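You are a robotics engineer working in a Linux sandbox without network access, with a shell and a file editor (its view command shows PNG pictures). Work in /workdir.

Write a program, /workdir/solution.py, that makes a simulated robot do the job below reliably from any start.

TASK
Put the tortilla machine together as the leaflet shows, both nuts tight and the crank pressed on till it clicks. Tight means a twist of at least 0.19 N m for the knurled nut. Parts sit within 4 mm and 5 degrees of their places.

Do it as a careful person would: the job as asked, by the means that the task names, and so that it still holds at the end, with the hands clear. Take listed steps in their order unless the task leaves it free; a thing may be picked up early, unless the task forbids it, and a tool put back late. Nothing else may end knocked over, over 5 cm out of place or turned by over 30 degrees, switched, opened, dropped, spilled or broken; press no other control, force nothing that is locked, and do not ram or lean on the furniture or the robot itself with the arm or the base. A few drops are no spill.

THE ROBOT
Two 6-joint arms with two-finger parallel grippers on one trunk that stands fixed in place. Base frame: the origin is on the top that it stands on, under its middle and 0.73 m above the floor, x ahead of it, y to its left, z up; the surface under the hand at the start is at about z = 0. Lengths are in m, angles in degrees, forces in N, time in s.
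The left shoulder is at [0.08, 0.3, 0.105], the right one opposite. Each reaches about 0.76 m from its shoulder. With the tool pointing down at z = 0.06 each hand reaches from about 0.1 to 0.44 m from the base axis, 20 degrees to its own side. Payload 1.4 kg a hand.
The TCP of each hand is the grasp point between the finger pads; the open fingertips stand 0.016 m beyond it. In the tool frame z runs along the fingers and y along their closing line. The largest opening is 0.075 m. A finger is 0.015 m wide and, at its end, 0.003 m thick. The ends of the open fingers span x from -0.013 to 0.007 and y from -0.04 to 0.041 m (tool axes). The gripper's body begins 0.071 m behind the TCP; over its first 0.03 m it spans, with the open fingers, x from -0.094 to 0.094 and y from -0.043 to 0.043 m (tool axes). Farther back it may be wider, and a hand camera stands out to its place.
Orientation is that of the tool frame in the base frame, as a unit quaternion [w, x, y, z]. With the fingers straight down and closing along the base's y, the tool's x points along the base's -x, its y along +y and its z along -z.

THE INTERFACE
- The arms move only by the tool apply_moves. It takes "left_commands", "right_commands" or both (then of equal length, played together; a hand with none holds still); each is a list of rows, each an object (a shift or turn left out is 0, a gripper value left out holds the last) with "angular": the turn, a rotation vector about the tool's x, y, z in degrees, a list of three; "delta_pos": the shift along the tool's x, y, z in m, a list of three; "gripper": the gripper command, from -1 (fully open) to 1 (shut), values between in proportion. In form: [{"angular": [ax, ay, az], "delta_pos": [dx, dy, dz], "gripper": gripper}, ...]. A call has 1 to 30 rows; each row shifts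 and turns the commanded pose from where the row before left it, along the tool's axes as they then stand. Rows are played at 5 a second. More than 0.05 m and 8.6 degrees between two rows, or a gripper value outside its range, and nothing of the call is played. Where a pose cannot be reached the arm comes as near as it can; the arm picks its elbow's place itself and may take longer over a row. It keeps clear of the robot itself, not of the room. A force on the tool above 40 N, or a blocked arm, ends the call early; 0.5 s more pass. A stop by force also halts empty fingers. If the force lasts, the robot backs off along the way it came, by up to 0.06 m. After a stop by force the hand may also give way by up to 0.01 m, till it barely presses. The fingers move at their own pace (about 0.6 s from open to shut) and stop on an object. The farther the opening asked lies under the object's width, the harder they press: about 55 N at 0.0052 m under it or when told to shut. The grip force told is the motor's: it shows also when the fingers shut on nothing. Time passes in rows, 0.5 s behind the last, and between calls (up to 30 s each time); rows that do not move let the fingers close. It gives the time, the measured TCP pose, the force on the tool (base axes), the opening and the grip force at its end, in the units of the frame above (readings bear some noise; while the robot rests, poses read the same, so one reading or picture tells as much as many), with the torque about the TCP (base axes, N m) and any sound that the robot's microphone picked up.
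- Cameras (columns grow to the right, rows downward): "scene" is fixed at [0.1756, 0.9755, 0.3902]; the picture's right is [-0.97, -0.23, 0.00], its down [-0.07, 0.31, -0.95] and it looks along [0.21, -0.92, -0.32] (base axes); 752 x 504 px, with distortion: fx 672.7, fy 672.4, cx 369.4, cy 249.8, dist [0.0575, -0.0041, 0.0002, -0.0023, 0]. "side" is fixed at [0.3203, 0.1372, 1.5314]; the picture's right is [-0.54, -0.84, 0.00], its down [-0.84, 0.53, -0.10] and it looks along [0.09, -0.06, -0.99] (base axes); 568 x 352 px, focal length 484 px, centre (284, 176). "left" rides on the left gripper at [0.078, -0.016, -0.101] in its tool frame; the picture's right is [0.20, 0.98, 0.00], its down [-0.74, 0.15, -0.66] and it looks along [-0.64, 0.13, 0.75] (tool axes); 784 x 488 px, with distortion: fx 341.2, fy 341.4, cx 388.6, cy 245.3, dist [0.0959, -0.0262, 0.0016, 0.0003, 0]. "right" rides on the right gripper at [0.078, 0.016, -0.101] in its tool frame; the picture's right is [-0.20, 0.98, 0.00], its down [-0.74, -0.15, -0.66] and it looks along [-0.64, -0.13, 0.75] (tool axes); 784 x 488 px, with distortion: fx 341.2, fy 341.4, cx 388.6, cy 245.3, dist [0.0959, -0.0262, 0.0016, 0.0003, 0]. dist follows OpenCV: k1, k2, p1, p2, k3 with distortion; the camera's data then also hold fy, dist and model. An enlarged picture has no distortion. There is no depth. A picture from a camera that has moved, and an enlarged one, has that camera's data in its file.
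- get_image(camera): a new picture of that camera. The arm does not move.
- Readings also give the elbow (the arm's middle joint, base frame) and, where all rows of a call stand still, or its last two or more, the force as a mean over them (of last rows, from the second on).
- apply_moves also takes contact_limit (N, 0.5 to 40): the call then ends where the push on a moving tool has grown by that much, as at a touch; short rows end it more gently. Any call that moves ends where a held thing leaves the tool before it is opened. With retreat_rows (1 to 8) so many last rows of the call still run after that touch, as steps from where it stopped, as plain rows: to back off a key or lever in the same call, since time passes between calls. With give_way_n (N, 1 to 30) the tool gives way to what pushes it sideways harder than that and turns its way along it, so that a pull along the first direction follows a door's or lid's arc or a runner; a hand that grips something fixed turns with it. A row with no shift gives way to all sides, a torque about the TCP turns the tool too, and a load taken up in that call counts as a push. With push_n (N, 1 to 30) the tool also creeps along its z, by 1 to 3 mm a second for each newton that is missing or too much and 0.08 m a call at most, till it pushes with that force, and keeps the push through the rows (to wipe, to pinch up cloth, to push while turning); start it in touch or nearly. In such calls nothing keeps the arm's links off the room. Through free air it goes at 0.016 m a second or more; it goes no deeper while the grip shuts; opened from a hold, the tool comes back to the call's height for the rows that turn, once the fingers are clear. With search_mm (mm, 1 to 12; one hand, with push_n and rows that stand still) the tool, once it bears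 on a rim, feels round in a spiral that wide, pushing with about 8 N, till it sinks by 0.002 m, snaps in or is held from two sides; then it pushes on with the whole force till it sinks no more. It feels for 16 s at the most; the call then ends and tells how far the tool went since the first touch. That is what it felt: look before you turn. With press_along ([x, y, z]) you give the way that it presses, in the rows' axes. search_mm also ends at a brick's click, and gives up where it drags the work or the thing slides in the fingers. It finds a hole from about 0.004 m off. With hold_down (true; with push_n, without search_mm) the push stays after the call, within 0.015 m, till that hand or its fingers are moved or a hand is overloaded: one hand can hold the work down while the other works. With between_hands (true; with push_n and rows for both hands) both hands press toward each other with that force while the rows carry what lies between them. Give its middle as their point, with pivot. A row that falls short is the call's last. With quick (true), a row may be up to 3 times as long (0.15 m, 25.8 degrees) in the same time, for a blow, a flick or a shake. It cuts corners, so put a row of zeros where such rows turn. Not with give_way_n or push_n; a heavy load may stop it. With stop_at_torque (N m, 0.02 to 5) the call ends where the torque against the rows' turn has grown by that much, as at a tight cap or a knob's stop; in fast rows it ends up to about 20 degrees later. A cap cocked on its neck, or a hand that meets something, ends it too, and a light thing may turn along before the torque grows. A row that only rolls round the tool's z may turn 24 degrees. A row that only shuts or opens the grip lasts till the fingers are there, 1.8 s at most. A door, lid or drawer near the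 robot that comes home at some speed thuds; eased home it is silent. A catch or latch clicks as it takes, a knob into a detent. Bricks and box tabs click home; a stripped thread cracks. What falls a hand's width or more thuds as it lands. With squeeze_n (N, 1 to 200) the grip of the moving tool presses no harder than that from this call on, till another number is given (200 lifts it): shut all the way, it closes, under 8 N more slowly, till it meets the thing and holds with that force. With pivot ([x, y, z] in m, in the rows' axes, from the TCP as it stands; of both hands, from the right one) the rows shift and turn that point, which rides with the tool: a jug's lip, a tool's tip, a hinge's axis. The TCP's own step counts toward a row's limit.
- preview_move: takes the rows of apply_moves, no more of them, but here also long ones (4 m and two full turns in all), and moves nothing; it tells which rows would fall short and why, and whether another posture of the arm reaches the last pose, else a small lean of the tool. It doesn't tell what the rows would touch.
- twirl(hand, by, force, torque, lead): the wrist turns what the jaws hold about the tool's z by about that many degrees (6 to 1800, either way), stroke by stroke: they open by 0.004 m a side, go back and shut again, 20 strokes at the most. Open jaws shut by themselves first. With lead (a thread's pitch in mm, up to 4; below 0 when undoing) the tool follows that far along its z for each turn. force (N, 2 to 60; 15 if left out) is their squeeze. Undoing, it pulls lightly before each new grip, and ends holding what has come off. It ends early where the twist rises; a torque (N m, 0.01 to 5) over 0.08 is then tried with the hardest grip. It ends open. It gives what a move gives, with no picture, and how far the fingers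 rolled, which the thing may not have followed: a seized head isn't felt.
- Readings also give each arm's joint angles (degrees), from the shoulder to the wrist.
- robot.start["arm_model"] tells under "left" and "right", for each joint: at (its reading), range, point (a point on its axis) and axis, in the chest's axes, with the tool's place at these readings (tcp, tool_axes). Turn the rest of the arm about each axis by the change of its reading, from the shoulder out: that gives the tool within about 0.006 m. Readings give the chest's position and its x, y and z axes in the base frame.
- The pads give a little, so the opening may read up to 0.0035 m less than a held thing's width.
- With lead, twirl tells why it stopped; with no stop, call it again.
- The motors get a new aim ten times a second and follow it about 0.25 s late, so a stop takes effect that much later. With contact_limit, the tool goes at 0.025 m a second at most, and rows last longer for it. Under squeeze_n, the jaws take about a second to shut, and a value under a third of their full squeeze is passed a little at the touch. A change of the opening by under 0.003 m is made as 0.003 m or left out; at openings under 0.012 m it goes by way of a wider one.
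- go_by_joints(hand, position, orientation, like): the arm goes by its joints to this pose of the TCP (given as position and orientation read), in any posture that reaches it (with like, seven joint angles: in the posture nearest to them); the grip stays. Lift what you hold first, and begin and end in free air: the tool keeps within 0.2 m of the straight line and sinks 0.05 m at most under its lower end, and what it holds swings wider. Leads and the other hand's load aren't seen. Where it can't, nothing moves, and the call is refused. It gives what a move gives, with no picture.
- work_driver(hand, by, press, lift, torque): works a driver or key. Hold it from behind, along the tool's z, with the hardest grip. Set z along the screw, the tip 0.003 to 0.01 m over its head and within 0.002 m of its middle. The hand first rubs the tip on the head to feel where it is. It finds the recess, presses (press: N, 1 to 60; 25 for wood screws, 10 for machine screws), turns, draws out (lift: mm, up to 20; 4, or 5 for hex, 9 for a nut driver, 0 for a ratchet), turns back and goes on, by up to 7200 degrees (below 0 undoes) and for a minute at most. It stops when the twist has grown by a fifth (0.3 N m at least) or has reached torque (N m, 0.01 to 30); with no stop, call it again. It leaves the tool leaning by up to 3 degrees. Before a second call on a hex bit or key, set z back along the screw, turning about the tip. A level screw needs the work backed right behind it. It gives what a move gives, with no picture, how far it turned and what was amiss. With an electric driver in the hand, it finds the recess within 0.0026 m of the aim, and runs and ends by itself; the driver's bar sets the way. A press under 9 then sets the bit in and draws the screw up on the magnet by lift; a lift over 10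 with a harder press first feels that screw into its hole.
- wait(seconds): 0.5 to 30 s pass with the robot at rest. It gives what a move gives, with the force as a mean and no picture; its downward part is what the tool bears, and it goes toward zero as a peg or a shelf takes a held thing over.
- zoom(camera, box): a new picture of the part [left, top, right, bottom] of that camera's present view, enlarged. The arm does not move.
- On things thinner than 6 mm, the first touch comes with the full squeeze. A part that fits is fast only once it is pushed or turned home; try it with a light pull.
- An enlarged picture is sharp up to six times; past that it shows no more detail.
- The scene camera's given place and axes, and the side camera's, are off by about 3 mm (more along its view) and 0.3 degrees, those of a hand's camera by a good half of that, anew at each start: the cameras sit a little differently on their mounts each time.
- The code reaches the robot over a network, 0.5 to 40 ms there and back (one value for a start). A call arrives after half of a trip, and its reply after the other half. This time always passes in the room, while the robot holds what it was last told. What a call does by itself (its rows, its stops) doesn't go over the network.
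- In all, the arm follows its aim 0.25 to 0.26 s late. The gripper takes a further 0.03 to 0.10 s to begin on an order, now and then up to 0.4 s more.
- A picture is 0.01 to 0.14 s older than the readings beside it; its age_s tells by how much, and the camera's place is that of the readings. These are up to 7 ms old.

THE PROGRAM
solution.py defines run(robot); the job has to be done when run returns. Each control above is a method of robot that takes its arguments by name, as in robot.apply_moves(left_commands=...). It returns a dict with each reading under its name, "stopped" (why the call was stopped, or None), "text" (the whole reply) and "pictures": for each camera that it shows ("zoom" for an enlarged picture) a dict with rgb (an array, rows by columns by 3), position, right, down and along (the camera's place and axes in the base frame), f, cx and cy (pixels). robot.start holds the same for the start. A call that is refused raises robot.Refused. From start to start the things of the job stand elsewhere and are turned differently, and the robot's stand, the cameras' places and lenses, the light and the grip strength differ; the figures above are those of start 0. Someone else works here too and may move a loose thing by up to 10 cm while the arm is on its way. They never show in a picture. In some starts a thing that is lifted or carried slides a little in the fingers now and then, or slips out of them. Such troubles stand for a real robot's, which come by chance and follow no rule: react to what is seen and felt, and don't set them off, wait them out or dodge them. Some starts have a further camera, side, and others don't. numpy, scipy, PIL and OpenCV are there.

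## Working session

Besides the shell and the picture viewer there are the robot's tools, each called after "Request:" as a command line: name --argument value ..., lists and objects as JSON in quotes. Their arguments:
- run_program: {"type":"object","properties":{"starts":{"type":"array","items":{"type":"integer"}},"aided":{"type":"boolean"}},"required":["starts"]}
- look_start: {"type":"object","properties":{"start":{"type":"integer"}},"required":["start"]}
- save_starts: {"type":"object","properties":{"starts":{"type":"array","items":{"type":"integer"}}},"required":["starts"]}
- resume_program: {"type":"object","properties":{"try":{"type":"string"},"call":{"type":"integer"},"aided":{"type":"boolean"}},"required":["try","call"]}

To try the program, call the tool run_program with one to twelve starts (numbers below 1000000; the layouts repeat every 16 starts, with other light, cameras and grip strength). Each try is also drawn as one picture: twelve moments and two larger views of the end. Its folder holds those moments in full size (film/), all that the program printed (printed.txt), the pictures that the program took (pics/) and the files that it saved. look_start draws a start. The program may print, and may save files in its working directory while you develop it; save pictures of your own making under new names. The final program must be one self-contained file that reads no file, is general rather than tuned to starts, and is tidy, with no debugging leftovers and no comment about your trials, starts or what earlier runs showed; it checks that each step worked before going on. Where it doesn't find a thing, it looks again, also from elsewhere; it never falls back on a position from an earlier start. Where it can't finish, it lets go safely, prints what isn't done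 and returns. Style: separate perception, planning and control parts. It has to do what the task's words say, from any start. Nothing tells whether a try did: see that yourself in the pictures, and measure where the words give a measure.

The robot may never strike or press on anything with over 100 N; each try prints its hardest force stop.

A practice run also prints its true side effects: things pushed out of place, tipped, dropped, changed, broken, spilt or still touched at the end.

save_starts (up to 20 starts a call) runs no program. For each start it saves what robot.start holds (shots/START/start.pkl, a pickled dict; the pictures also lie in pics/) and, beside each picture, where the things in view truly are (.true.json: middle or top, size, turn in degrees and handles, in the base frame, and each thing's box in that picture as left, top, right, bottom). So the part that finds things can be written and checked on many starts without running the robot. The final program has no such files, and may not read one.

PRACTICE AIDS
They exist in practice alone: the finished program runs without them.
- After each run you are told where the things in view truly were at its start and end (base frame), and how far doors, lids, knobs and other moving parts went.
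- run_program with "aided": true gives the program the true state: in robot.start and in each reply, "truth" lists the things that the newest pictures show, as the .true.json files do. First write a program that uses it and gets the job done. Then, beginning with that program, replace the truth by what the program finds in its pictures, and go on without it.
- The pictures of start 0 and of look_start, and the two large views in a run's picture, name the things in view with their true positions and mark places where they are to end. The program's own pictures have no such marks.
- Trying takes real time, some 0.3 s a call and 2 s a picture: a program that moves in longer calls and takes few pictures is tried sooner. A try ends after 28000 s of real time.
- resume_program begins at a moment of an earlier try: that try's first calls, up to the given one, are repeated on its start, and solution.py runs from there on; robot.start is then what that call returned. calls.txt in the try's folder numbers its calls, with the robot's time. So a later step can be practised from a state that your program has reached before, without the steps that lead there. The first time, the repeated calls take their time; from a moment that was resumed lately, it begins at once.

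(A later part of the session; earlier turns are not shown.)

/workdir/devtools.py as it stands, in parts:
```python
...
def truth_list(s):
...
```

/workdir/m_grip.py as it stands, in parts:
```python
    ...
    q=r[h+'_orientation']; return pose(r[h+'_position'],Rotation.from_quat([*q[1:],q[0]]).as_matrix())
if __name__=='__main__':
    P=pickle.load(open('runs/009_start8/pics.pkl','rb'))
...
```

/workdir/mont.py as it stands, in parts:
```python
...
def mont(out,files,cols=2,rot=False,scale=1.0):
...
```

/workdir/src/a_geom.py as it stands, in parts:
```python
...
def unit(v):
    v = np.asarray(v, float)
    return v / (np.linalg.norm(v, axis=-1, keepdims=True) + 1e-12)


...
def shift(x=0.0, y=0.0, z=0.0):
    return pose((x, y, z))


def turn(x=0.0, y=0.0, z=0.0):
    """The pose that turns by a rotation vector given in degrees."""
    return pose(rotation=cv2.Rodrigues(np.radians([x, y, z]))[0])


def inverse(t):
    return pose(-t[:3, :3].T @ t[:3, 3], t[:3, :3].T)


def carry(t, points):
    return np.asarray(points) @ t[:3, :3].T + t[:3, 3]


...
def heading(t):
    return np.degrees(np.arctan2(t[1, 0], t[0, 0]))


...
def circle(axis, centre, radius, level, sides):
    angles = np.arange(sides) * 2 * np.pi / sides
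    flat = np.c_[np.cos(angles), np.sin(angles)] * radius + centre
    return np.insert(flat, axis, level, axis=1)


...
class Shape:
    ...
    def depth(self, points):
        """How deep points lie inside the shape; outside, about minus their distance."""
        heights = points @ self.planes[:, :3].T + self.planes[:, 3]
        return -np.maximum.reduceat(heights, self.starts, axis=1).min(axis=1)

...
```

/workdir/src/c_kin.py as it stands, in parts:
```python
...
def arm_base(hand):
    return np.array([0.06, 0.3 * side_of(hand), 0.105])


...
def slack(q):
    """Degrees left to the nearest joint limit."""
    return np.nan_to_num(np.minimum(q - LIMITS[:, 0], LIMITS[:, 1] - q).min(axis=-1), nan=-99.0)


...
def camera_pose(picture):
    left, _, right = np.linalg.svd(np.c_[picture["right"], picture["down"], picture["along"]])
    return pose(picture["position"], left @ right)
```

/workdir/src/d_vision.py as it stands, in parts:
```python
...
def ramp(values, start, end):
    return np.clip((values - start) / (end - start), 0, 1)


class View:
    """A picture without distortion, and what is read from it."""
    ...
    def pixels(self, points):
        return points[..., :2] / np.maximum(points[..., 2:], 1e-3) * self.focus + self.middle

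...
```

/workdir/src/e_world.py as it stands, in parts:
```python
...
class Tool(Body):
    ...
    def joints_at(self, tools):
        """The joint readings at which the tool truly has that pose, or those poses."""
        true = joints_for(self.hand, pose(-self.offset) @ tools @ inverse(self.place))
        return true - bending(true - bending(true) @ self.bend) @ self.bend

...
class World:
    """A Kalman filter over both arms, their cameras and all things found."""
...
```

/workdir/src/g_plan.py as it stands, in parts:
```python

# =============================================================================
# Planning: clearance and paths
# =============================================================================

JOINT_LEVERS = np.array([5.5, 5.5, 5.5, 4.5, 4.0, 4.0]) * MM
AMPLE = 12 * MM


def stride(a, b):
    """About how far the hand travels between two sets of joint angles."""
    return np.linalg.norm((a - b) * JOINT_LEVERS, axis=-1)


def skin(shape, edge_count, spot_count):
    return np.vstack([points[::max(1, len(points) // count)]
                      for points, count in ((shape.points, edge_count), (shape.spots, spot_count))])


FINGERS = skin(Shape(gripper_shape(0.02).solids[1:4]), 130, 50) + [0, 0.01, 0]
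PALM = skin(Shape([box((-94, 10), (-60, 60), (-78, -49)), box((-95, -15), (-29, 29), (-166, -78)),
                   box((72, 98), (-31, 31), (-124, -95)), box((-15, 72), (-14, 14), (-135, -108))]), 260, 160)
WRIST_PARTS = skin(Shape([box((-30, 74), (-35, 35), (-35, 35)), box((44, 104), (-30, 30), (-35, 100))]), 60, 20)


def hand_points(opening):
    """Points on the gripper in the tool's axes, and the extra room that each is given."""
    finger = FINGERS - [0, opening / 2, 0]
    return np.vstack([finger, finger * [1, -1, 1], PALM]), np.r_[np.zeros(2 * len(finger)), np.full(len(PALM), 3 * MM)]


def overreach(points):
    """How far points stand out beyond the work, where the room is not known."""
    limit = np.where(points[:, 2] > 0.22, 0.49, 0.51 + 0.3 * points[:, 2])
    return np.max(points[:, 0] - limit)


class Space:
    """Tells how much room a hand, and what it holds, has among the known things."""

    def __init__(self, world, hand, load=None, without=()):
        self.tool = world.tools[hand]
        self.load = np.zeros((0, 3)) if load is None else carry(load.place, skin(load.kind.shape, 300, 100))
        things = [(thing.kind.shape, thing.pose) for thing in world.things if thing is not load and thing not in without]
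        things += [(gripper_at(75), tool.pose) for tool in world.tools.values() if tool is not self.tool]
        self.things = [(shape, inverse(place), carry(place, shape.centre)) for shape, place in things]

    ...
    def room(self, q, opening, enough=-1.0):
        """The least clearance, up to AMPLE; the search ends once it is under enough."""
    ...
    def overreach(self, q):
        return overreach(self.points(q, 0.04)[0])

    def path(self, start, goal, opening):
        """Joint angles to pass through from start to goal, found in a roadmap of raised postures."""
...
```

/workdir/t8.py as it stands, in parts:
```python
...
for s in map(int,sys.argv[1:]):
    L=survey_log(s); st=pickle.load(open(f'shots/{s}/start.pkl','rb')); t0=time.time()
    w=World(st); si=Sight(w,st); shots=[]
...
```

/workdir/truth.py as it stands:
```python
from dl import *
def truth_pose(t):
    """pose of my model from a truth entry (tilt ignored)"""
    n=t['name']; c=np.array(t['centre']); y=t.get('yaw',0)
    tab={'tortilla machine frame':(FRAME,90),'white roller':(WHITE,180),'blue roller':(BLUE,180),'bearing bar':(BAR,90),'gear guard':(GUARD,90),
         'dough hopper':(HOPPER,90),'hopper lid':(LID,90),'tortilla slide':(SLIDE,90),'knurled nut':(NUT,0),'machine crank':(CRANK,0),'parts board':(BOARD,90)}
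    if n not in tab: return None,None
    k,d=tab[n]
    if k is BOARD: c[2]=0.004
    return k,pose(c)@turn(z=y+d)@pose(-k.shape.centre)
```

```bash
cd /workdir && python -c "
from devtools import *
for s in range(16):
    tr=truth_list(s); out=[]
    for n in ('tortilla machine frame','bearing bar','knurled nut','gear guard','dough hopper','hopper lid','tortilla slide','machine crank'):
        for t in tr:
            if t['name']==n:
                k,T=truth_pose(t); out.append('%s(%d,%d,%d%s)'%(k.name.split()[-1][:3],t['centre'][0]*1e3,t['centre'][1]*1e3,heading(T),'' if t.get('tilt',0) in (0,90) else ' t%d'%t['tilt']))
    print(s,' '.join(out))
"
```

```text
0 fra(325,45,0) bar(446,171,-117 t10) bar(432,434,-84) nut(436,292,29) nut(289,200,-90) gua(469,385,90) hop(494,-234,-3 t2) lid(462,-392,-38) sli(323,-198,-4) cra(315,-356,-4)
1 fra(325,45,0) bar(440,240,0) bar(454,166,176) nut(345,200,-90) nut(289,200,-90) gua(469,385,90) hop(459,-188,9) lid(487,-379,42) sli(332,-200,9) cra(358,-355,9)
2 fra(325,145,0) bar(440,340,0) bar(440,288,0) nut(345,300,-90) nut(227,408,83) gua(469,485,90) hop(439,-89,5) lid(515,-275,71 t8) sli(312,-92,5) cra(327,-249,5)
3 fra(325,95,0) bar(437,335,95) bar(447,251,1) nut(352,262,-89) nut(296,261,-89) gua(473,449,91) hop(446,-174,3) lid(472,-380,68) sli(319,-174,3) cra(330,-331,3)
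4 fra(325,-5,0) bar(440,190,0) bar(440,138,0) nut(446,249,143) nut(236,229,-119) gua(469,335,90) hop(471,-251,-6) lid(431,-460,180) sli(345,-230,-6) cra(331,-387,-6)
5 fra(325,45,0) bar(440,240,0) bar(440,188,0) nut(345,200,-90) nut(289,200,-90) gua(469,385,90) hop(485,-192,-8) lid(510,-352,140) sli(360,-167,-8) cra(342,-324,-8)
6 fra(325,-55,0) bar(440,140,0) bar(463,60,52 t10) nut(428,274,168) nut(289,100,-90) gua(469,285,90) hop(509,-260,-177 t2) lid(488,-516,-99) sli(353,-321,8) cra(378,-478,8)
7 fra(325,45,0) bar(440,240,0) bar(440,188,0) nut(464,287,-69) nut(289,200,-90) gua(469,385,90) hop(474,-188,-11) lid(502,-361,-20 t11) sli(351,-158,-11) cra(324,-314,-11)
8 fra(325,45,0) bar(440,240,0) bar(440,188,0) nut(345,200,-90) nut(289,200,-90) gua(469,385,90) hop(475,-177,-5) lid(506,-371,55) sli(349,-159,-5) cra(338,-316,-5)
9 fra(325,45,0) bar(427,308,89) bar(440,188,0) nut(469,279,105) nut(289,200,-90) gua(469,385,90) hop(471,-130,-178 t1) lid(497,-362,138) sli(332,-172,-2) cra(329,-330,-2)
10 fra(325,45,0) bar(440,240,0) bar(440,188,0) nut(456,287,112) nut(157,163,-97) gua(469,385,90) hop(475,-200,-11) lid(488,-421,-133) sli(351,-170,-11) cra(325,-325,-11)
11 fra(325,145,0) bar(440,340,0) bar(418,282,150) nut(345,300,-90) nut(289,300,-90) gua(469,485,90) hop(483,-15,-24 t4) lid(458,-304,-94) sli(323,-100,0) cra(326,-258,0)
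12 fra(325,145,0) bar(440,340,0) bar(440,288,0) nut(427,387,108) nut(289,300,-90) gua(469,485,90) hop(476,-136,-2) lid(438,-308,-6) sli(349,-125,-2) cra(348,-284,-2)
13 fra(325,45,0) bar(440,240,0) bar(434,314,91) nut(488,306,176) nut(221,301,-158) gua(469,385,90) hop(483,-208,-3) lid(509,-354,-9) sli(356,-193,-3) cra(350,-351,-3)
14 fra(325,-55,0) bar(440,140,0) bar(440,88,0) nut(446,198,-121) nut(289,100,0) gua(469,285,90) hop(467,-298,-29 t1) lid(472,-505,7) sli(317,-356,7) cra(340,-513,7)
15 fra(325,-5,0) bar(445,209,0) bar(451,128,62 t10) nut(386,126,-175 t57) nut(294,168,-90) gua(473,354,90) hop(476,-215,6) lid(503,-422,13) sli(349,-221,6) cra(369,-378,6)
```

```bash
cd /workdir && python - <<'EOF'
src=open('src/g_plan.py').read()
head=src[:src.index('# =============================================================================\n# Planning: grips')]
head=head.replace('''    """How far points stand out beyond the work, where the room is not known."""
    limit = np.where(points[:, 2] > 0.22, 0.49, 0.51 + 0.3 * points[:, 2])
    return np.max(points[:, 0] - limit)
''','''    """How far points stand out toward the back of the table, where the leaflet leans and towels hang."""
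    limit = np.where((points[:, 2] > 0.22) & (points[:, 1] < 0.1), 0.49, 0.51 + 0.3 * points[:, 2])
    return np.max(points[:, 0] - limit)
''')
tail='''# =============================================================================
# Planning: grips
# =============================================================================

class Grip:
    """The tool's pose in a part's axes, and the part's width there."""

    def __init__(self, place, width, cost):
        self.place, self.width, self.cost = place, width, cost


def pinches(point, across, width, depth, cost=0.0):
    """Grips from all sides on a point (mm), closing along a direction, the tips that far past the point."""
    across = unit(across)
    aside = unit(np.cross(across, EY if abs(across[1]) < 0.9 else EX))
    for sign, angle in itertools.product(SIDES, range(0, 360, 10)):
        axes = np.c_[aside, sign * across, np.cross(aside, sign * across)]
        yield Grip(pose(np.array(point) * MM, axes) @ turn(y=angle) @ at(2, 0, depth - 15.5), width * MM, cost)


def round_pinches(point, axis, width, depth, cost=0.0):
    for angle in range(0, 180, 12):
        yield from pinches(point, turn(*angle * np.eye(3)[axis])[:3, 0], width, depth, cost)


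def clear_of_part(kind, grip, opening, room):
    points, margins = hand_points(opening)
    points = carry(grip.place, points)
    near = np.all(np.abs(points - kind.shape.centre) < kind.shape.half_size + 4 * MM, axis=1)
    return np.min(-kind.shape.depth(points[near]) - margins[near], initial=1) > room


@functools.lru_cache(maxsize=None)
def grips_of(kind):
    sets = {
        "roller": lambda: [round_pinches((0, 5, 0), 1, 46, 11), round_pinches((0, 5, 0), 1, 46, 6, 0.6)],
        "bearing bar": lambda: [pinches((x, 0, 22.8), EY, 18, depth, abs(x) / 20 + (8 - depth) / 5)
                                for x in (0, -14, 14, -36, 36) for depth in (8, 5)],
        "nut": lambda: [round_pinches((0, 0, 10), 2, 24.8, 5)],
        "gear guard": lambda: [pinches((x, -4, 96.8), EY, 12, depth, abs(x) / 60 + (16 - depth) / 8)
                               for x in (-36, -24, 24, 36) for depth in (16, 11, 7)]
        + [pinches((x, 0, z), EY, 4, 5, 0.6) for x in (-45, 45) for z in (80, 68, 56)],
        "hopper": lambda: [pinches((0, side * 49.55, 44), EY, 3, 9, 0.3) for side in SIDES]
        + [pinches((side * 35.4, y, 44), EX, 3, 9, abs(y) / 30) for side in SIDES for y in (0, -18, 18)],
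        "lid": lambda: [round_pinches((0, 0, 29.5), 2, 25.4, 8)],
        "slide": lambda: [pinches((-59, 0, 21), EY, 38.4, 7), pinches((-59, 0, 22), EX, 5.8, 9)],
        "crank": lambda: [round_pinches((0, -11, 0), 1, 20.1, 5), round_pinches((52.2, -44, 0), 1, 20, 5, 1.0)],
    }
    return [grip for grip in itertools.chain(*sets["roller" if kind in (WHITE, BLUE) else kind.name]())
            if clear_of_part(kind, grip, grip.width + 4 * MM, 0.8 * MM)]


def pokes(kind, point, direction):
    """Poses of the shut fingers, in a part's axes, whose tips push on a point (mm) in a direction."""
    aside = unit(np.cross(direction, EZ if abs(direction[2]) < 0.9 else EX))
    straight = pose(rotation=np.c_[aside, np.cross(direction, aside), direction])
    tips, grips = hand_points(0.0)[0], []
    for slant, bearing, roll in itertools.product((15, 30, 42, 54), range(0, 360, 20), range(0, 360, 30)):
        place = straight @ turn(z=bearing) @ turn(y=slant) @ turn(z=roll - bearing)
        points = carry(place, tips)
        foremost = points[(points @ direction > np.max(points[tips[:, 2] > 0] @ direction) - MM) & (tips[:, 2] > 0)]
        grip = Grip(pose(np.array(point) * MM - foremost.mean(axis=0)) @ place, 0.0, (slant / 45) ** 2)
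        if clear_of_part(kind, grip, 0.0, -1.2 * MM):
            grips.append(grip)
    return grips


class Seat:
    """Where a part goes in the machine's axes, and how it gets there.

    It comes in against way_out, halts for a look at each of the stops, and may be let go early.
    The variants are the poses that count as the same, each with its cost.
    """

    def __init__(self, name, kind, place, stops, way_out=EZ, early=0.0, variants=None):
        self.name, self.kind, self.place = name, kind, place
        self.stops, self.way_out, self.early = np.array(stops) * MM, np.array(way_out, float), early * MM
        self.variants = variants or [(same, 0.0) for same in kind.same]
        self.part = None

    def pose(self, frame, variant, height=0.0):
        return frame.pose @ pose(self.way_out * height) @ self.place @ variant


def leaned(tool, poses, pivot, most):
    """The poses, tipped outward about a point by as little as brings them into reach."""
    axis, out = unit(np.cross(pivot - arm_base(tool.hand), EZ)), poses.copy()
    for angle in np.linspace(most, 0, 5):
        tipped = pose(pivot) @ turn(*angle * axis) @ pose(-pivot) @ poses
        good = slack(tool.joints_at(tipped)) > 3
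        out[good] = tipped[good]
    return out


def posture_costs(tool, poses):
    """Joint angles for tool poses, and a cost for nearness to the joints' limits and for leaning."""
    q = tool.joints_at(poses)
    margin = slack(q)
    lean = np.degrees(np.arccos(np.clip(-poses[..., 2, 2], -1, 1)))
    camera_height = (poses @ [0.097, 0, -0.095, 1])[..., 2]
    cost = (lean / 45) ** 2 + 2 * ramp(margin, 14, 2) ** 2 + 2 * ramp(q[..., 2], 45, 15) ** 2
    return q, np.where((margin > 2) & (camera_height > 12 * MM) & (lean < 85), cost, np.inf)


def crowding(room, least=0.7 * MM):
    return np.inf if room < least else 3 * ramp(room, 7 * MM, 0) ** 2


class Grasp:
    """A hand and a grip with which a part can be taken and brought to a seat."""

    NEAR, BACK, LIFT, SPARE = 16 * MM, 45 * MM, 28 * MM, 14 * MM

    def __init__(self, hand, grip, variant, release, cost):
        self.hand, self.grip, self.variant, self.release, self.cost = hand, grip, variant, release, cost


def taking_poses(tool, part, places):
    """For each grip, the tool's poses on the part, near it, back from it for a look, and with the part lifted."""
    tools, origin = part @ places, part[:3, 3]
    return np.stack([tools, leaned(tool, tools @ shift(z=-Grasp.NEAR), origin, 4),
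                     leaned(tool, tools @ shift(z=-Grasp.BACK), tools[0, :3, 3], 16),
                     leaned(tool, shift(z=Grasp.LIFT) @ tools, origin + Grasp.LIFT * EZ, 8)], axis=1)


def taking_cost(space, grip, joints):
    cost = 0.0
    for q in joints[:3]:
        cost = max(cost, crowding(space.room(q, grip.width and grip.width + Grasp.SPARE, 0)))
        if cost == np.inf:
            return cost
    return cost + ramp(max(space.overreach(q) for q in joints[[0, 3]]), 0, 0.1) * 6


def leaving_cost(space, seat, grip, tool):
    """The cost of letting go at the seat, and how far short of it that has to be."""
    best = np.inf, 0.0
    for release in np.arange(0, seat.early + 0.1 * MM, 1.5 * MM):
        there = pose(seat.way_out * release) @ tool
        poses = np.array([there, pose(seat.way_out * 8 * MM) @ there, there @ shift(z=-10 * MM), there @ shift(z=-25 * MM)])
        cost = 0.0
        for q in space.tool.joints_at(poses):
            cost = max(cost, crowding(space.room(q, grip.width + 4 * MM, 0)) if slack(q) > 0 else np.inf)
            if cost == np.inf:
                break
        best = min(best, (cost + release / (4 * MM), release))
        if cost < 0.4:
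            break
    return best


def choose_grasp(world, thing, seat, grips=None, shunned=()):
    """The cheapest way to take a thing where it lies and bring it to a seat, or None."""
    grips, frame = grips or grips_of(thing.kind), world.all(FRAME)[0]
    places, own = np.array([grip.place for grip in grips]), np.array([grip.cost for grip in grips])
    options, spaces, taking = [], {}, {}
    for hand, tool in world.tools.items():
        spaces[hand] = Space(world, hand, without=[thing], alone=True)
        taking[hand], costs = posture_costs(tool, taking_poses(tool, thing.pose, places))
        costs = own + np.maximum(costs[:, 0], 0.5 * costs.max(axis=1)) + [3 * ((hand, grip) in shunned) for grip in grips]
        usable = np.flatnonzero(np.isfinite(costs))
        for variant, extra in seat.variants:
            goals = np.array([seat.pose(frame, variant, height) for height in (0, seat.stops[0])])
            totals = costs[usable] + extra + posture_costs(tool, goals @ places[usable, None])[1].max(axis=1)
            options += [(total, hand, k, variant) for total, k in zip(totals, usable) if np.isfinite(total)]
    best, taken, tests = Grasp(None, None, None, 0.0, np.inf), {}, 0
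    for total, hand, k, variant in sorted(options, key=first):
        if total > best.cost or tests > (500 if best.hand else 2500):
            break
        if (hand, k) not in taken:
            taken[hand, k] = taking_cost(spaces[hand], grips[k], taking[hand][k])
            tests += 1
        total += taken[hand, k]
        if total < best.cost:
            extra, release = leaving_cost(spaces[hand], seat, grips[k], seat.pose(frame, variant) @ grips[k].place)
            tests += 1
            if total + extra < best.cost:
                best = Grasp(hand, grips[k], variant, release, total + extra)
    return best if best.hand else None


def lay_by(world, thing):
    """A seat on the bare table where a part can be set down, best as it will lie in the machine."""
    frame, kind, spots = world.all(FRAME)[0], thing.kind, []
    others = [(other.kind.shape, inverse(other.pose)) for other in world.things if other is not thing]
    for x, y in itertools.product(np.arange(0.15, 0.47, 0.03), np.arange(-0.2, 0.21, 0.05)):
        for yaw in range(-180, 180, 30):
            place = shift(x, y) @ turn(z=yaw) @ kind.rests[0]
            points = carry(place, skin(kind.shape, 40, 20)) * [1, 1, 0] + [0, 0, 4 * MM]
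            if all(shape.depth(carry(back, points)).max() < -18 * MM for shape, back in others):
                askew = min(gap(turn(z=yaw), same)[1] for same in kind.same) if kind is not NUT else 0
                spots.append((inverse(frame.pose) @ place, askew / 20 + 8 * abs(x - 0.18)))
    return Seat("free spot", kind, np.eye(4), (16,), variants=sorted(spots, key=lambda spot: spot[1])[:90])


def spins(axis, angles, cost):
    return [(turn(*angle * np.eye(3)[axis]), cost(angle)) for angle in angles]


def leaflet():
    """The seats in the leaflet's order."""
    rolled = spins(1, range(-180, 180, 15), lambda angle: min(abs(angle) / 6, 5))
    return [Seat("white roller", WHITE, at(SLOT_X, 0, AXLE_Z), (58, 33), variants=rolled),
            Seat("blue roller", BLUE, at(-SLOT_X, 0, AXLE_Z), (58, 33), early=7.5, variants=rolled),
            *(Seat("bearing bar", BAR, at(0, side * WALL_Y, WALL_TOP - 18.9), (34, 22.5), early=3) for side in SIDES),
            *(Seat("nut", NUT, at(0, side * WALL_Y, BAR_TOP), (24, 13.5), variants=spins(2, range(0, 360, 15), np.zeros_like))
              for side in SIDES),
            Seat("gear guard", GUARD, at(0, 95.1, 11.8), (50, 41.5), early=7.5),
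            Seat("hopper", HOPPER, at(0, 0, BAR_TOP - 8), (26, 11.5)),
            Seat("lid", LID, at(0, 0, BAR_TOP + 36.2), (20, 11)),
            Seat("slide", SLIDE, at(-50, 0, 11.8), (80, 68), way_out=(-1, 0, 0.05), early=12),
            Seat("crank", CRANK, at(SLOT_X, -81, AXLE_Z), (34, 22), way_out=-EY, early=9,
                 variants=spins(1, range(-30, 211, 15), lambda angle: abs(angle - 90) / 90))]
'''
head=head.replace('''    def __init__(self, world, hand, load=None, without=()):''','''    def __init__(self, world, hand, load=None, without=(), alone=False):''')
head=head.replace('''for tool in world.tools.values() if tool is not self.tool]''','''for tool in world.tools.values() if tool is not self.tool and not alone]''')
open('src/g_plan.py','w').write(head+tail)
EOF
cat > t14.py <<'EOF'
from devtools import *
def truth_world(s):
    st=pickle.load(open(f'shots/{s}/start.pkl','rb')); w=World(st)
    for t in truth_list(s):
        k,T=truth_pose(t)
        if k is None: continue
        if k is BAR and t.get('tilt',0)>3: T=shift(z=0.004)@T
        if k is NUT and t.get('tilt',0)>3: T=pose(t['centre'])@turn(x=57)@pose(-k.shape.centre)
        th=w.add(k,T,World.FLOOR)
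        if k in STANDS: w.add(STANDS[k],T,World.FLOOR)
    for h in HANDS: w.tools[h].q=np.array([-30,-8,92,83,90,0.])
    return w
def report(w,th,seat,g,t0,paths=False):
    frame=w.all(FRAME)[0]; t1=time.time()
    tool=w.tools[g.hand]; P=th.pose@g.grip.place; Q=seat.pose(frame,g.variant)@g.grip.place; sp=Space(w,g.hand,without=[th])
    qa,qb=tool.joints_at(P),tool.joints_at(Q)
    info='room %.1f %.1f over %.0f'%(sp.room(qa,g.grip.width+.014)*1e3,sp.room(tool.joints_at(pose(seat.way_out*g.release)@Q),g.grip.width+.004)*1e3,sp.overreach(qa)*1e3)
    n=''
    if paths:
        L=taking_poses(tool,th.pose,g.grip.place[None])[0,3]
        th.parent,th.place=tool,inverse(g.grip.place)
        try: n=len(Space(w,g.hand,th).path(tool.joints_at(L),tool.joints_at(pose(seat.way_out*seat.stops[0])@Q),g.grip.width))
        except Trouble: n='NOPATH'
    th.parent,th.place=None,seat.pose(frame,g.variant,g.release if seat.kind in (SLIDE,CRANK) else 0)
    print('  %-12s %s c%.1f rel%.1f w%.0f at'%(seat.name,g.hand[0],g.cost,g.release*1e3,g.grip.width*1e3),(g.grip.place[:3,3]*1e3).round().astype(int),'z',P[:3,2].round(1),Q[:3,2].round(1),'sl %d %d'%(slack(qa),slack(qb)),info,n,'%.0fs'%(t1-t0))
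if __name__=='__main__':
  only=[a for a in sys.argv[1:] if not a.isdigit()]
  for s in [int(a) for a in sys.argv[1:] if a.isdigit()]:
    w=truth_world(s); frame=w.all(FRAME)[0]; used=[]; print('start',s)
    for seat in leaflet():
        t0=time.time(); ths=[t for t in w.all(seat.kind) if t not in used]
        if only and not any(o in seat.name for o in only): ths[0].place=seat.pose(frame,np.eye(4)); used.append(ths[0]); continue
        g,th=min([(choose_grasp(w,t,seat),t) for t in ths],key=lambda e:e[0].cost if e[0] else 99); used.append(th)
        if (g is None or g.cost>8) and seat.kind is not GUARD:
            lb=lay_by(w,th); g1=choose_grasp(w,th,lb)
            if g1: print('   direct',g and round(g.cost,1),'via',(lb.pose(frame,g1.variant)[:2,3]*1e3).round(),round(heading(lb.pose(frame,g1.variant)))); report(w,th,lb,g1,t0); g=choose_grasp(w,th,seat)
        if g is None: print('  ',seat.name,'NONE'); th.place=seat.pose(frame,np.eye(4)); continue
        report(w,th,seat,g,t0,True)
        if seat.kind in (SLIDE,CRANK):
            t0=time.time()
            if seat.kind is SLIDE: s2=Seat('push',SLIDE,at(-3.3,0,11.8),(30,),way_out=-EX); pk=pokes(SLIDE,(-61.8,0,17),EX)
            else: s2=Seat('press',CRANK,at(SLOT_X,-79,AXLE_Z),(10,),way_out=-EY,variants=[(turn(y=90),0)]); pk=pokes(CRANK,(0,-26,0),EY); th.place=s2.pose(frame,turn(y=90),0.01)
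            g=choose_grasp(w,th,s2,pk)
            if g is None: print('   push NONE',len(pk))
            else: report(w,th,s2,g,t0)
EOF
(python t14.py 0 > v/a.txt 2>&1 & python t14.py 6 > v/b.txt 2>&1; wait); cat v/a.txt v/b.txt
```

```text
start 0
  white roller l c0.2 rel0.0 w46 at [-1  8  4] z [ 0.2 -0.2 -1. ] [ 0.2 -0.2 -1. ] sl 17 34 room 8.4 12.0 over -117 3 0s
  blue roller  l c4.8 rel4.5 w46 at [-6  7  8] z [ 0.6 -0.  -0.8] [ 0.6 -0.  -0.8] sl 14 44 room 2.8 3.5 over -206 3 1s
  bearing bar  l c1.6 rel1.5 w18 at [-4  0 29] z [-0.2 -0.3 -0.9] [ 0.3  0.  -0.9] sl 16 18 room 12.0 4.9 over -7 3 0s
  bearing bar  l c4.4 rel3.0 w18 at [-32   0  33] z [-0.   0.2 -1. ] [ 0.2 -0.  -1. ] sl 25 17 room 5.8 3.5 over -36 3 0s
  nut          l c1.3 rel0.0 w25 at [-1 -1 21] z [ 0.   0.3 -0.9] [ 0.3  0.1 -0.9] sl 29 10 room 4.4 4.7 over -25 2 1s
  nut          l c0.9 rel0.0 w25 at [ 0 -4 20] z [ 0.2  0.  -1. ] [ 0.2 -0.  -1. ] sl 43 16 room 4.2 5.4 over -163 2 0s
  gear guard   l c5.1 rel0.0 w12 at [-41  -4 104] z [ 0.   0.3 -0.9] [ 0.3  0.  -0.9] sl 6 29 room 12.0 0.9 over -16 2 1s
  hopper       r c2.8 rel0.0 w3 at [ -6 -50  47] z [ 0.8 -0.  -0.6] [ 0.8  0.  -0.6] sl 48 44 room 12.0 9.2 over -15 2 0s
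  lid          r c1.6 rel0.0 w25 at [-6 -2 34] z [ 0.6 -0.2 -0.8] [ 0.6  0.2 -0.8] sl 53 35 room 12.0 12.0 over -4 3 0s
  slide        r c2.6 rel9.0 w6 at [-59  -3  28] z [ 0.   0.2 -1. ] [ 0.   0.2 -1. ] sl 37 35 room 12.0 5.0 over -125 NOPATH 0s
   push NONE 858
  crank        r c3.0 rel0.0 w20 at [ 52 -46  11] z [ 0.   0.3 -0.9] [-0.2  0.3 -0.9] sl 28 11 room 3.9 12.0 over -97 1 0s
  press        r c2.9 rel0.0 w0 at [  0 -40   0] z [ 0.   0.6 -0.8] [ 0.   0.6 -0.8] sl 42 43 room 12.0 5.4 over -35  0s
start 6
  white roller l c0.5 rel0.0 w46 at [-1  8  3] z [ 0.2 -0.3 -0.9] [ 0.2 -0.3 -0.9] sl 31 38 room 6.8 12.0 over -115 2 0s
  blue roller  l c4.8 rel4.5 w46 at [-6  7  8] z [ 0.6 -0.  -0.8] [ 0.6 -0.  -0.8] sl 18 32 room 2.8 3.5 over -206 3 1s
  bearing bar  r c1.9 rel0.0 w18 at [-6  0 27] z [ 0.6  0.  -0.8] [ 0.6  0.  -0.8] sl 31 50 room 12.0 5.0 over -70 2 0s
  bearing bar  l c7.0 rel0.0 w18 at [ 4  0 33] z [-0.1 -0.1 -1. ] [ 0.2 -0.  -1. ] sl 9 12 room 8.5 5.1 over 67 2 0s
  nut          r c0.8 rel0.0 w25 at [ 0 -4 20] z [ 0.2  0.  -1. ] [ 0.2 -0.  -1. ] sl 20 17 room 4.2 5.4 over -151 2 1s
  nut          l c3.1 rel0.0 w25 at [ 6  3 18] z [ 0.5  0.2 -0.9] [ 0.5 -0.  -0.9] sl 54 28 room 1.2 5.4 over -52 2 0s
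  gear guard   l c6.3 rel4.5 w12 at [ 31  -4 104] z [ 0.   0.3 -0.9] [ 0.3  0.  -0.9] sl 5 23 room 12.0 1.5 over -17 2 0s
  hopper       r c3.0 rel0.0 w3 at [  6 -50  47] z [ 0.8  0.  -0.6] [ 0.8 -0.  -0.6] sl 54 44 room 12.0 9.2 over 3 3 0s
  lid          r c2.4 rel0.0 w25 at [ 0 -6 34] z [ 0.6 -0.1 -0.8] [ 0.   0.6 -0.8] sl 71 25 room 12.0 12.0 over 14 3 0s
  slide        r c2.6 rel9.0 w6 at [-59  -3  28] z [-0.   0.2 -1. ] [ 0.   0.2 -1. ] sl 15 39 room 12.0 5.0 over -94 NOPATH 0s
  push         r c4.5 rel0.0 w0 at [-73  -5  26] z [ 0.6  0.4 -0.7] [ 0.6  0.4 -0.7] sl 24 25 room 10.2 4.4 over -301  0s
  crank        r c3.5 rel0.0 w20 at [ 52 -42  10] z [ 0. -0. -1.] [ 0. -0. -1.] sl 23 17 room 5.0 12.0 over 21 2 0s
  press        r c2.9 rel0.0 w0 at [  0 -40   0] z [ 0.   0.6 -0.8] [ 0.   0.6 -0.8] sl 30 31 room 12.0 5.4 over -36  0s
```

```bash
cd /workdir && python - <<'EOF'
s=open('src/g_plan.py').read()
s=s.replace("3 * ramp(room, 7 * MM, 0) ** 2","3 * ramp(room, 7 * MM, 0) ** 2 + 3 * ramp(room, 2.5 * MM, 0)")
s=s.replace("(50, 41.5), early=7.5","(50, 41.5), early=13.5").replace("(34, 22.5), early=3","(34, 22.5), early=4.5")
s=s.replace("way_out=(-1, 0, 0.05)","way_out=(-1, 0, 0.12)").replace("(15, 30, 42, 54)","(20, 35, 47, 58, 68)")
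open('src/g_plan.py','w').write(s)
EOF
cat > t15.py <<'EOF'
from t14 import *
s=0
w=truth_world(s); frame=w.all(FRAME)[0]; used=[]
for seat in leaflet():
    th=[t for t in w.all(seat.kind) if t not in used][0]; used.append(th)
    if seat.kind is SLIDE: break
    th.place=seat.pose(frame,np.eye(4))
g=choose_grasp(w,th,seat); tool=w.tools[g.hand]
L=taking_poses(tool,th.pose,g.grip.place[None])[0,3]; Q=seat.pose(frame,g.variant,seat.stops[0])@g.grip.place
th.parent,th.place=tool,inverse(g.grip.place); sp=Space(w,g.hand,th)
a,b=tool.joints_at(L),tool.joints_at(Q); print(a,b,sp.room(a,.006),sp.room(b,.006))
for z in (5,10,20,40,80): print(z,sp.room(tool.joints_at(at(z=z)@L),.006),sp.room(tool.joints_at(at(z=z)@Q),.006))
for t in np.linspace(0,1,11): print(round(sp.room(a+t*(b-a),.006)*1e3,1),end=' ')
th.parent,th.place=None,seat.pose(frame,g.variant,g.release)
s2=Seat('push',SLIDE,at(-3.3,0,11.8),(30,),way_out=-EX); grips=pokes(SLIDE,(-61.8,0,17),EX); seat=s2
places=np.array([g.place for g in grips])
for hand,tool in w.tools.items():
    sp=Space(w,hand,without=[th],alone=True)
    q,c=posture_costs(tool,taking_poses(tool,th.pose,places))
    ok=np.isfinite(c); take=np.flatnonzero(ok.all(1))
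    tk=[k for k in take if np.isfinite(taking_cost(sp,grips[k],q[k]))]
    goals=np.array([seat.pose(frame,np.eye(4),h) for h in (0,seat.stops[0])])
    cc=posture_costs(tool,goals@places[:,None])[1]; good=np.flatnonzero(np.isfinite(cc).all(1))
    putok=[k for k in good if np.isfinite(leaving_cost(sp,seat,grips[k],goals[0]@grips[k].place)[0])]
    print(hand,len(grips),ok.sum(0),len(take),len(tk),'put',len(good),len(putok),len(set(tk)&set(putok)),len(set(take)&set(putok)))
    for k in putok[:12]: print(places[k][:3,2].round(1),places[k][:3,0].round(1),tool.joints_at(goals[0]@places[k]).round(),q[k,0].round(),c[k].round(1),[round(sp.room(qq,0)*1e3) for qq in q[k,:3] if slack(qq)>0])
EOF
python t15.py
```

```text
[ 29.82  -8.   124.83  57.56  81.7  -55.78] [ 77.53  16.6  101.78  51.84  87.85 -12.28] 0.012 0.0033178615762090883
5 0.012 0.003317861576209116
10 0.012 0.0033178615762090606
20 0.012 0.0033178615762090606
40 0.012 0.0033178615762090883
80 0.012 0.005456764642895492
12.0 12.0 12.0 -1.3 -1.6 -6.2 -5.3 -5.8 -5.8 -5.9 3.3 left 972 [163 168 181 187] 150 16 put 151 19 3 19
[ 0.8  0.3 -0.5] [-0.5  0.8 -0.4] [ 79.  31. 103.  60. 149.  41.] [ 88.  33. 100.  73. 146.  56.] [1.8 2.  3.3 2.1] [-31, -39, -55]
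[ 0.7 -0.6 -0.5] [ 0.3  0.8 -0.6] [ 73.  -9. 160. -29. 119. -32.] [ 88. -12. 160. -19. 132. -22.] [1.9 1.9 1.9 1.9] [-15, -15, -24]
[ 0.7 -0.6 -0.5] [ 0.6  0.8 -0.2] [ 77.  -3. 162. -35. 123. -60.] [ 92.  -6. 161. -24. 135. -48.] [1.9 1.9 1.9 1.9] [-33, -27, -27]
[ 0.7 -0.4 -0.6] [-0.4  0.6 -0.7] [ 69.  -8. 146.  -1. 120.   9.] [ 82. -11. 146.   9. 128.  21.] [1.3 1.3 1.3 1.3] [0, -1, 4]
[ 0.7 -0.4 -0.6] [-0.   0.9 -0.5] [ 73.  -5. 144.  -1. 123. -18.] [ 86.  -6. 144.   9. 131.  -5.] [1.3 1.3 1.3 1.3] [-19, -15, -9]
[ 0.7 -0.1 -0.7] [-0.3  0.9 -0.4] [ 73.   5. 129.  22. 128.  -1.] [ 84.   5. 128.  32. 132.  12.] [1. 1. 1. 1.] [-15, -18, -12]
[ 0.7 -0.1 -0.7] [ 0.1  1.  -0.1] [ 77.   9. 128.  22. 129. -27.] [ 88.   9. 127.  33. 133. -13.] [1. 1. 1. 1.] [-32, -34, -21]
[ 0.7  0.1 -0.7] [-0.1  1.   0.1] [ 77.  21. 111.  45. 134.  -9.] [ 86.  22. 110.  54. 134.   4.] [1. 1. 1. 1.] [-24, -32, -23]
[ 0.5 -0.6 -0.5] [ 0.3  0.7 -0.6] [ 65. -15. 159. -20. 102. -36.] [ 80. -21. 161. -14. 114. -27.] [1.6 1.6 1.6 1.6] [7, 1, -7]
[ 0.5 -0.6 -0.5] [ 0.6  0.7 -0.2] [ 69. -12. 163. -26. 105. -64.] [ 85. -17. 164. -19. 118. -53.] [1.7 1.7 1.7 1.6] [-5, -7, -7]
[ 0.5 -0.4 -0.7] [-0.   0.9 -0.5] [ 66.  -8. 141.   7. 108. -22.] [ 79. -11. 143.  13. 116. -11.] [0.9 0.9 0.9 0.9] [12, 12, 5]
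[ 0.5 -0.4 -0.7] [ 0.4  0.9 -0.2] [ 71.  -6. 143.   5. 111. -48.] [ 84.  -9. 144.  12. 119. -36.] [0.9 0.9 0.9 0.9] [-17, -19, -24]
right 972 [154 152 174 184] 133 11 put 145 19 1 17
[ 0.8 -0.1 -0.6] [-0.1 -1.   0. ] [ 82.  35.  97.  47. 146.  -4.] [ 90.  37.  93.  60. 145.  10.] [1.5 1.5 1.5 1.5] [-13, -20, -43]
[ 0.8 -0.1 -0.6] [-0.4 -0.8 -0.4] [ 80.  32.  98.  46. 146.  23.] [ 89.  34.  95.  59. 145.  38.] [1.5 1.5 1.5 1.5] [-29, -42, -65]
[ 0.8  0.1 -0.6] [-0.5  0.5 -0.7] [ 76.   9. 129.  15. 141.  89.] [ 87.  10. 126.  30. 144. 105.] [1.5 1.9 inf 1.5] [-29, -36, -49]
[ 0.8  0.3 -0.5] [-0.5  0.8 -0.4] [ 74.   3. 147. -16. 135. 101.] [ 87.   2. 146.  -1. 143. 115.] [3.6 inf inf 3.6] [-28]
[ 0.7  0.1 -0.7] [-0.3 -0.9 -0.4] [ 76.  18. 112.  28. 129.   2.] [ 85.  18. 112.  36. 132.  14.] [1. 1. 1. 1.] [-17, -21, -19]
[ 0.7  0.4 -0.6] [-0.  -0.9 -0.5] [ 76.   9. 130.   2. 125. -14.] [ 87.   8. 130.  10. 131.  -4.] [1.3 1.3 1.3 1.3] [-27, -37, -24]
[ 0.7  0.4 -0.6] [-0.4 -0.6 -0.7] [ 73.   6. 132.   1. 123.  12.] [ 84.   4. 132.   9. 130.  23.] [1.3 1.3 1.3 1.3] [-13, -21, -18]
[ 0.5 -0.1 -0.8] [ 0.8 -0.1  0.5] [ 80.  28. 101.  54. 123. -92.] [ 89.  29. 101.  60. 122. -81.] [0.5 0.5 0.5 0.5] [-30, -31, -34]
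[ 0.5 -0.1 -0.8] [ 0.6 -0.6  0.5] [ 80.  33.  94.  57. 123. -62.] [ 88.  33.  94.  62. 122. -53.] [0.5 0.5 0.5 0.5] [-9, -13, -8]
[ 0.5 -0.1 -0.8] [ 0.3 -0.9  0.3] [ 78.  36.  87.  59. 123. -35.] [ 85.  36.  87.  64. 123. -25.] [0.5 0.5 0.6 0.5] [12, 11, 7]
[ 0.5  0.1 -0.8] [ 0.1 -1.  -0.1] [ 75.  20. 107.  34. 118. -27.] [ 84.  19. 108.  39. 121. -17.] [0.5 0.5 0.5 0.5] [-5, -6, 4]
[ 0.5  0.1 -0.8] [ 0.5 -0.8  0.2] [ 78.  19. 112.  32. 119. -54.] [ 87.  19. 112.  38. 121. -44.] [0.5 0.5 0.5 0.5] [-25, -26, -11]
```

```bash
cd /workdir && cat > t16.py <<'EOF'
from devtools import *
ims=[]
for s in (0,8):
  st=pickle.load(open(f'shots/{s}/start.pkl','rb'))
  for cam in ('scene','side'):
    if cam not in st['pictures']: continue
    p=st['pictures'][cam]; v=View(p); back=inverse(camera_pose(p)); S=2
    im=cv2.resize(v.rgb[...,::-1],None,fx=S,fy=S,interpolation=cv2.INTER_CUBIC); im=np.clip(im*1.5,0,255).astype(np.uint8)
    for z,col in ((0,(0,255,0)),(0.05,(0,255,255)),(0.17,(0,0,255))):
        for c in ((0,0),(0.06,0.3)):
            for u in v.pixels(carry(back,circle(2,c,0.07,z,60))): cv2.circle(im,(int(u[0]*S),int(u[1]*S)),1,col,-1)
    u=v.pixels(carry(back,np.array([0.02,0.05,0.1])))*S
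    x0=int(np.clip(u[0]-300,0,im.shape[1]-600)); y0=int(np.clip(u[1]-300,0,im.shape[0]-600))
    ims.append(im[y0:y0+600,x0:x0+600])
print(len(ims))
mont('v/a.jpg',ims[:4],2,rot=False) if False else cv2.imwrite('v/a.jpg',np.hstack(ims[:3]))
EOF
python t16.py
```

```text
4
```

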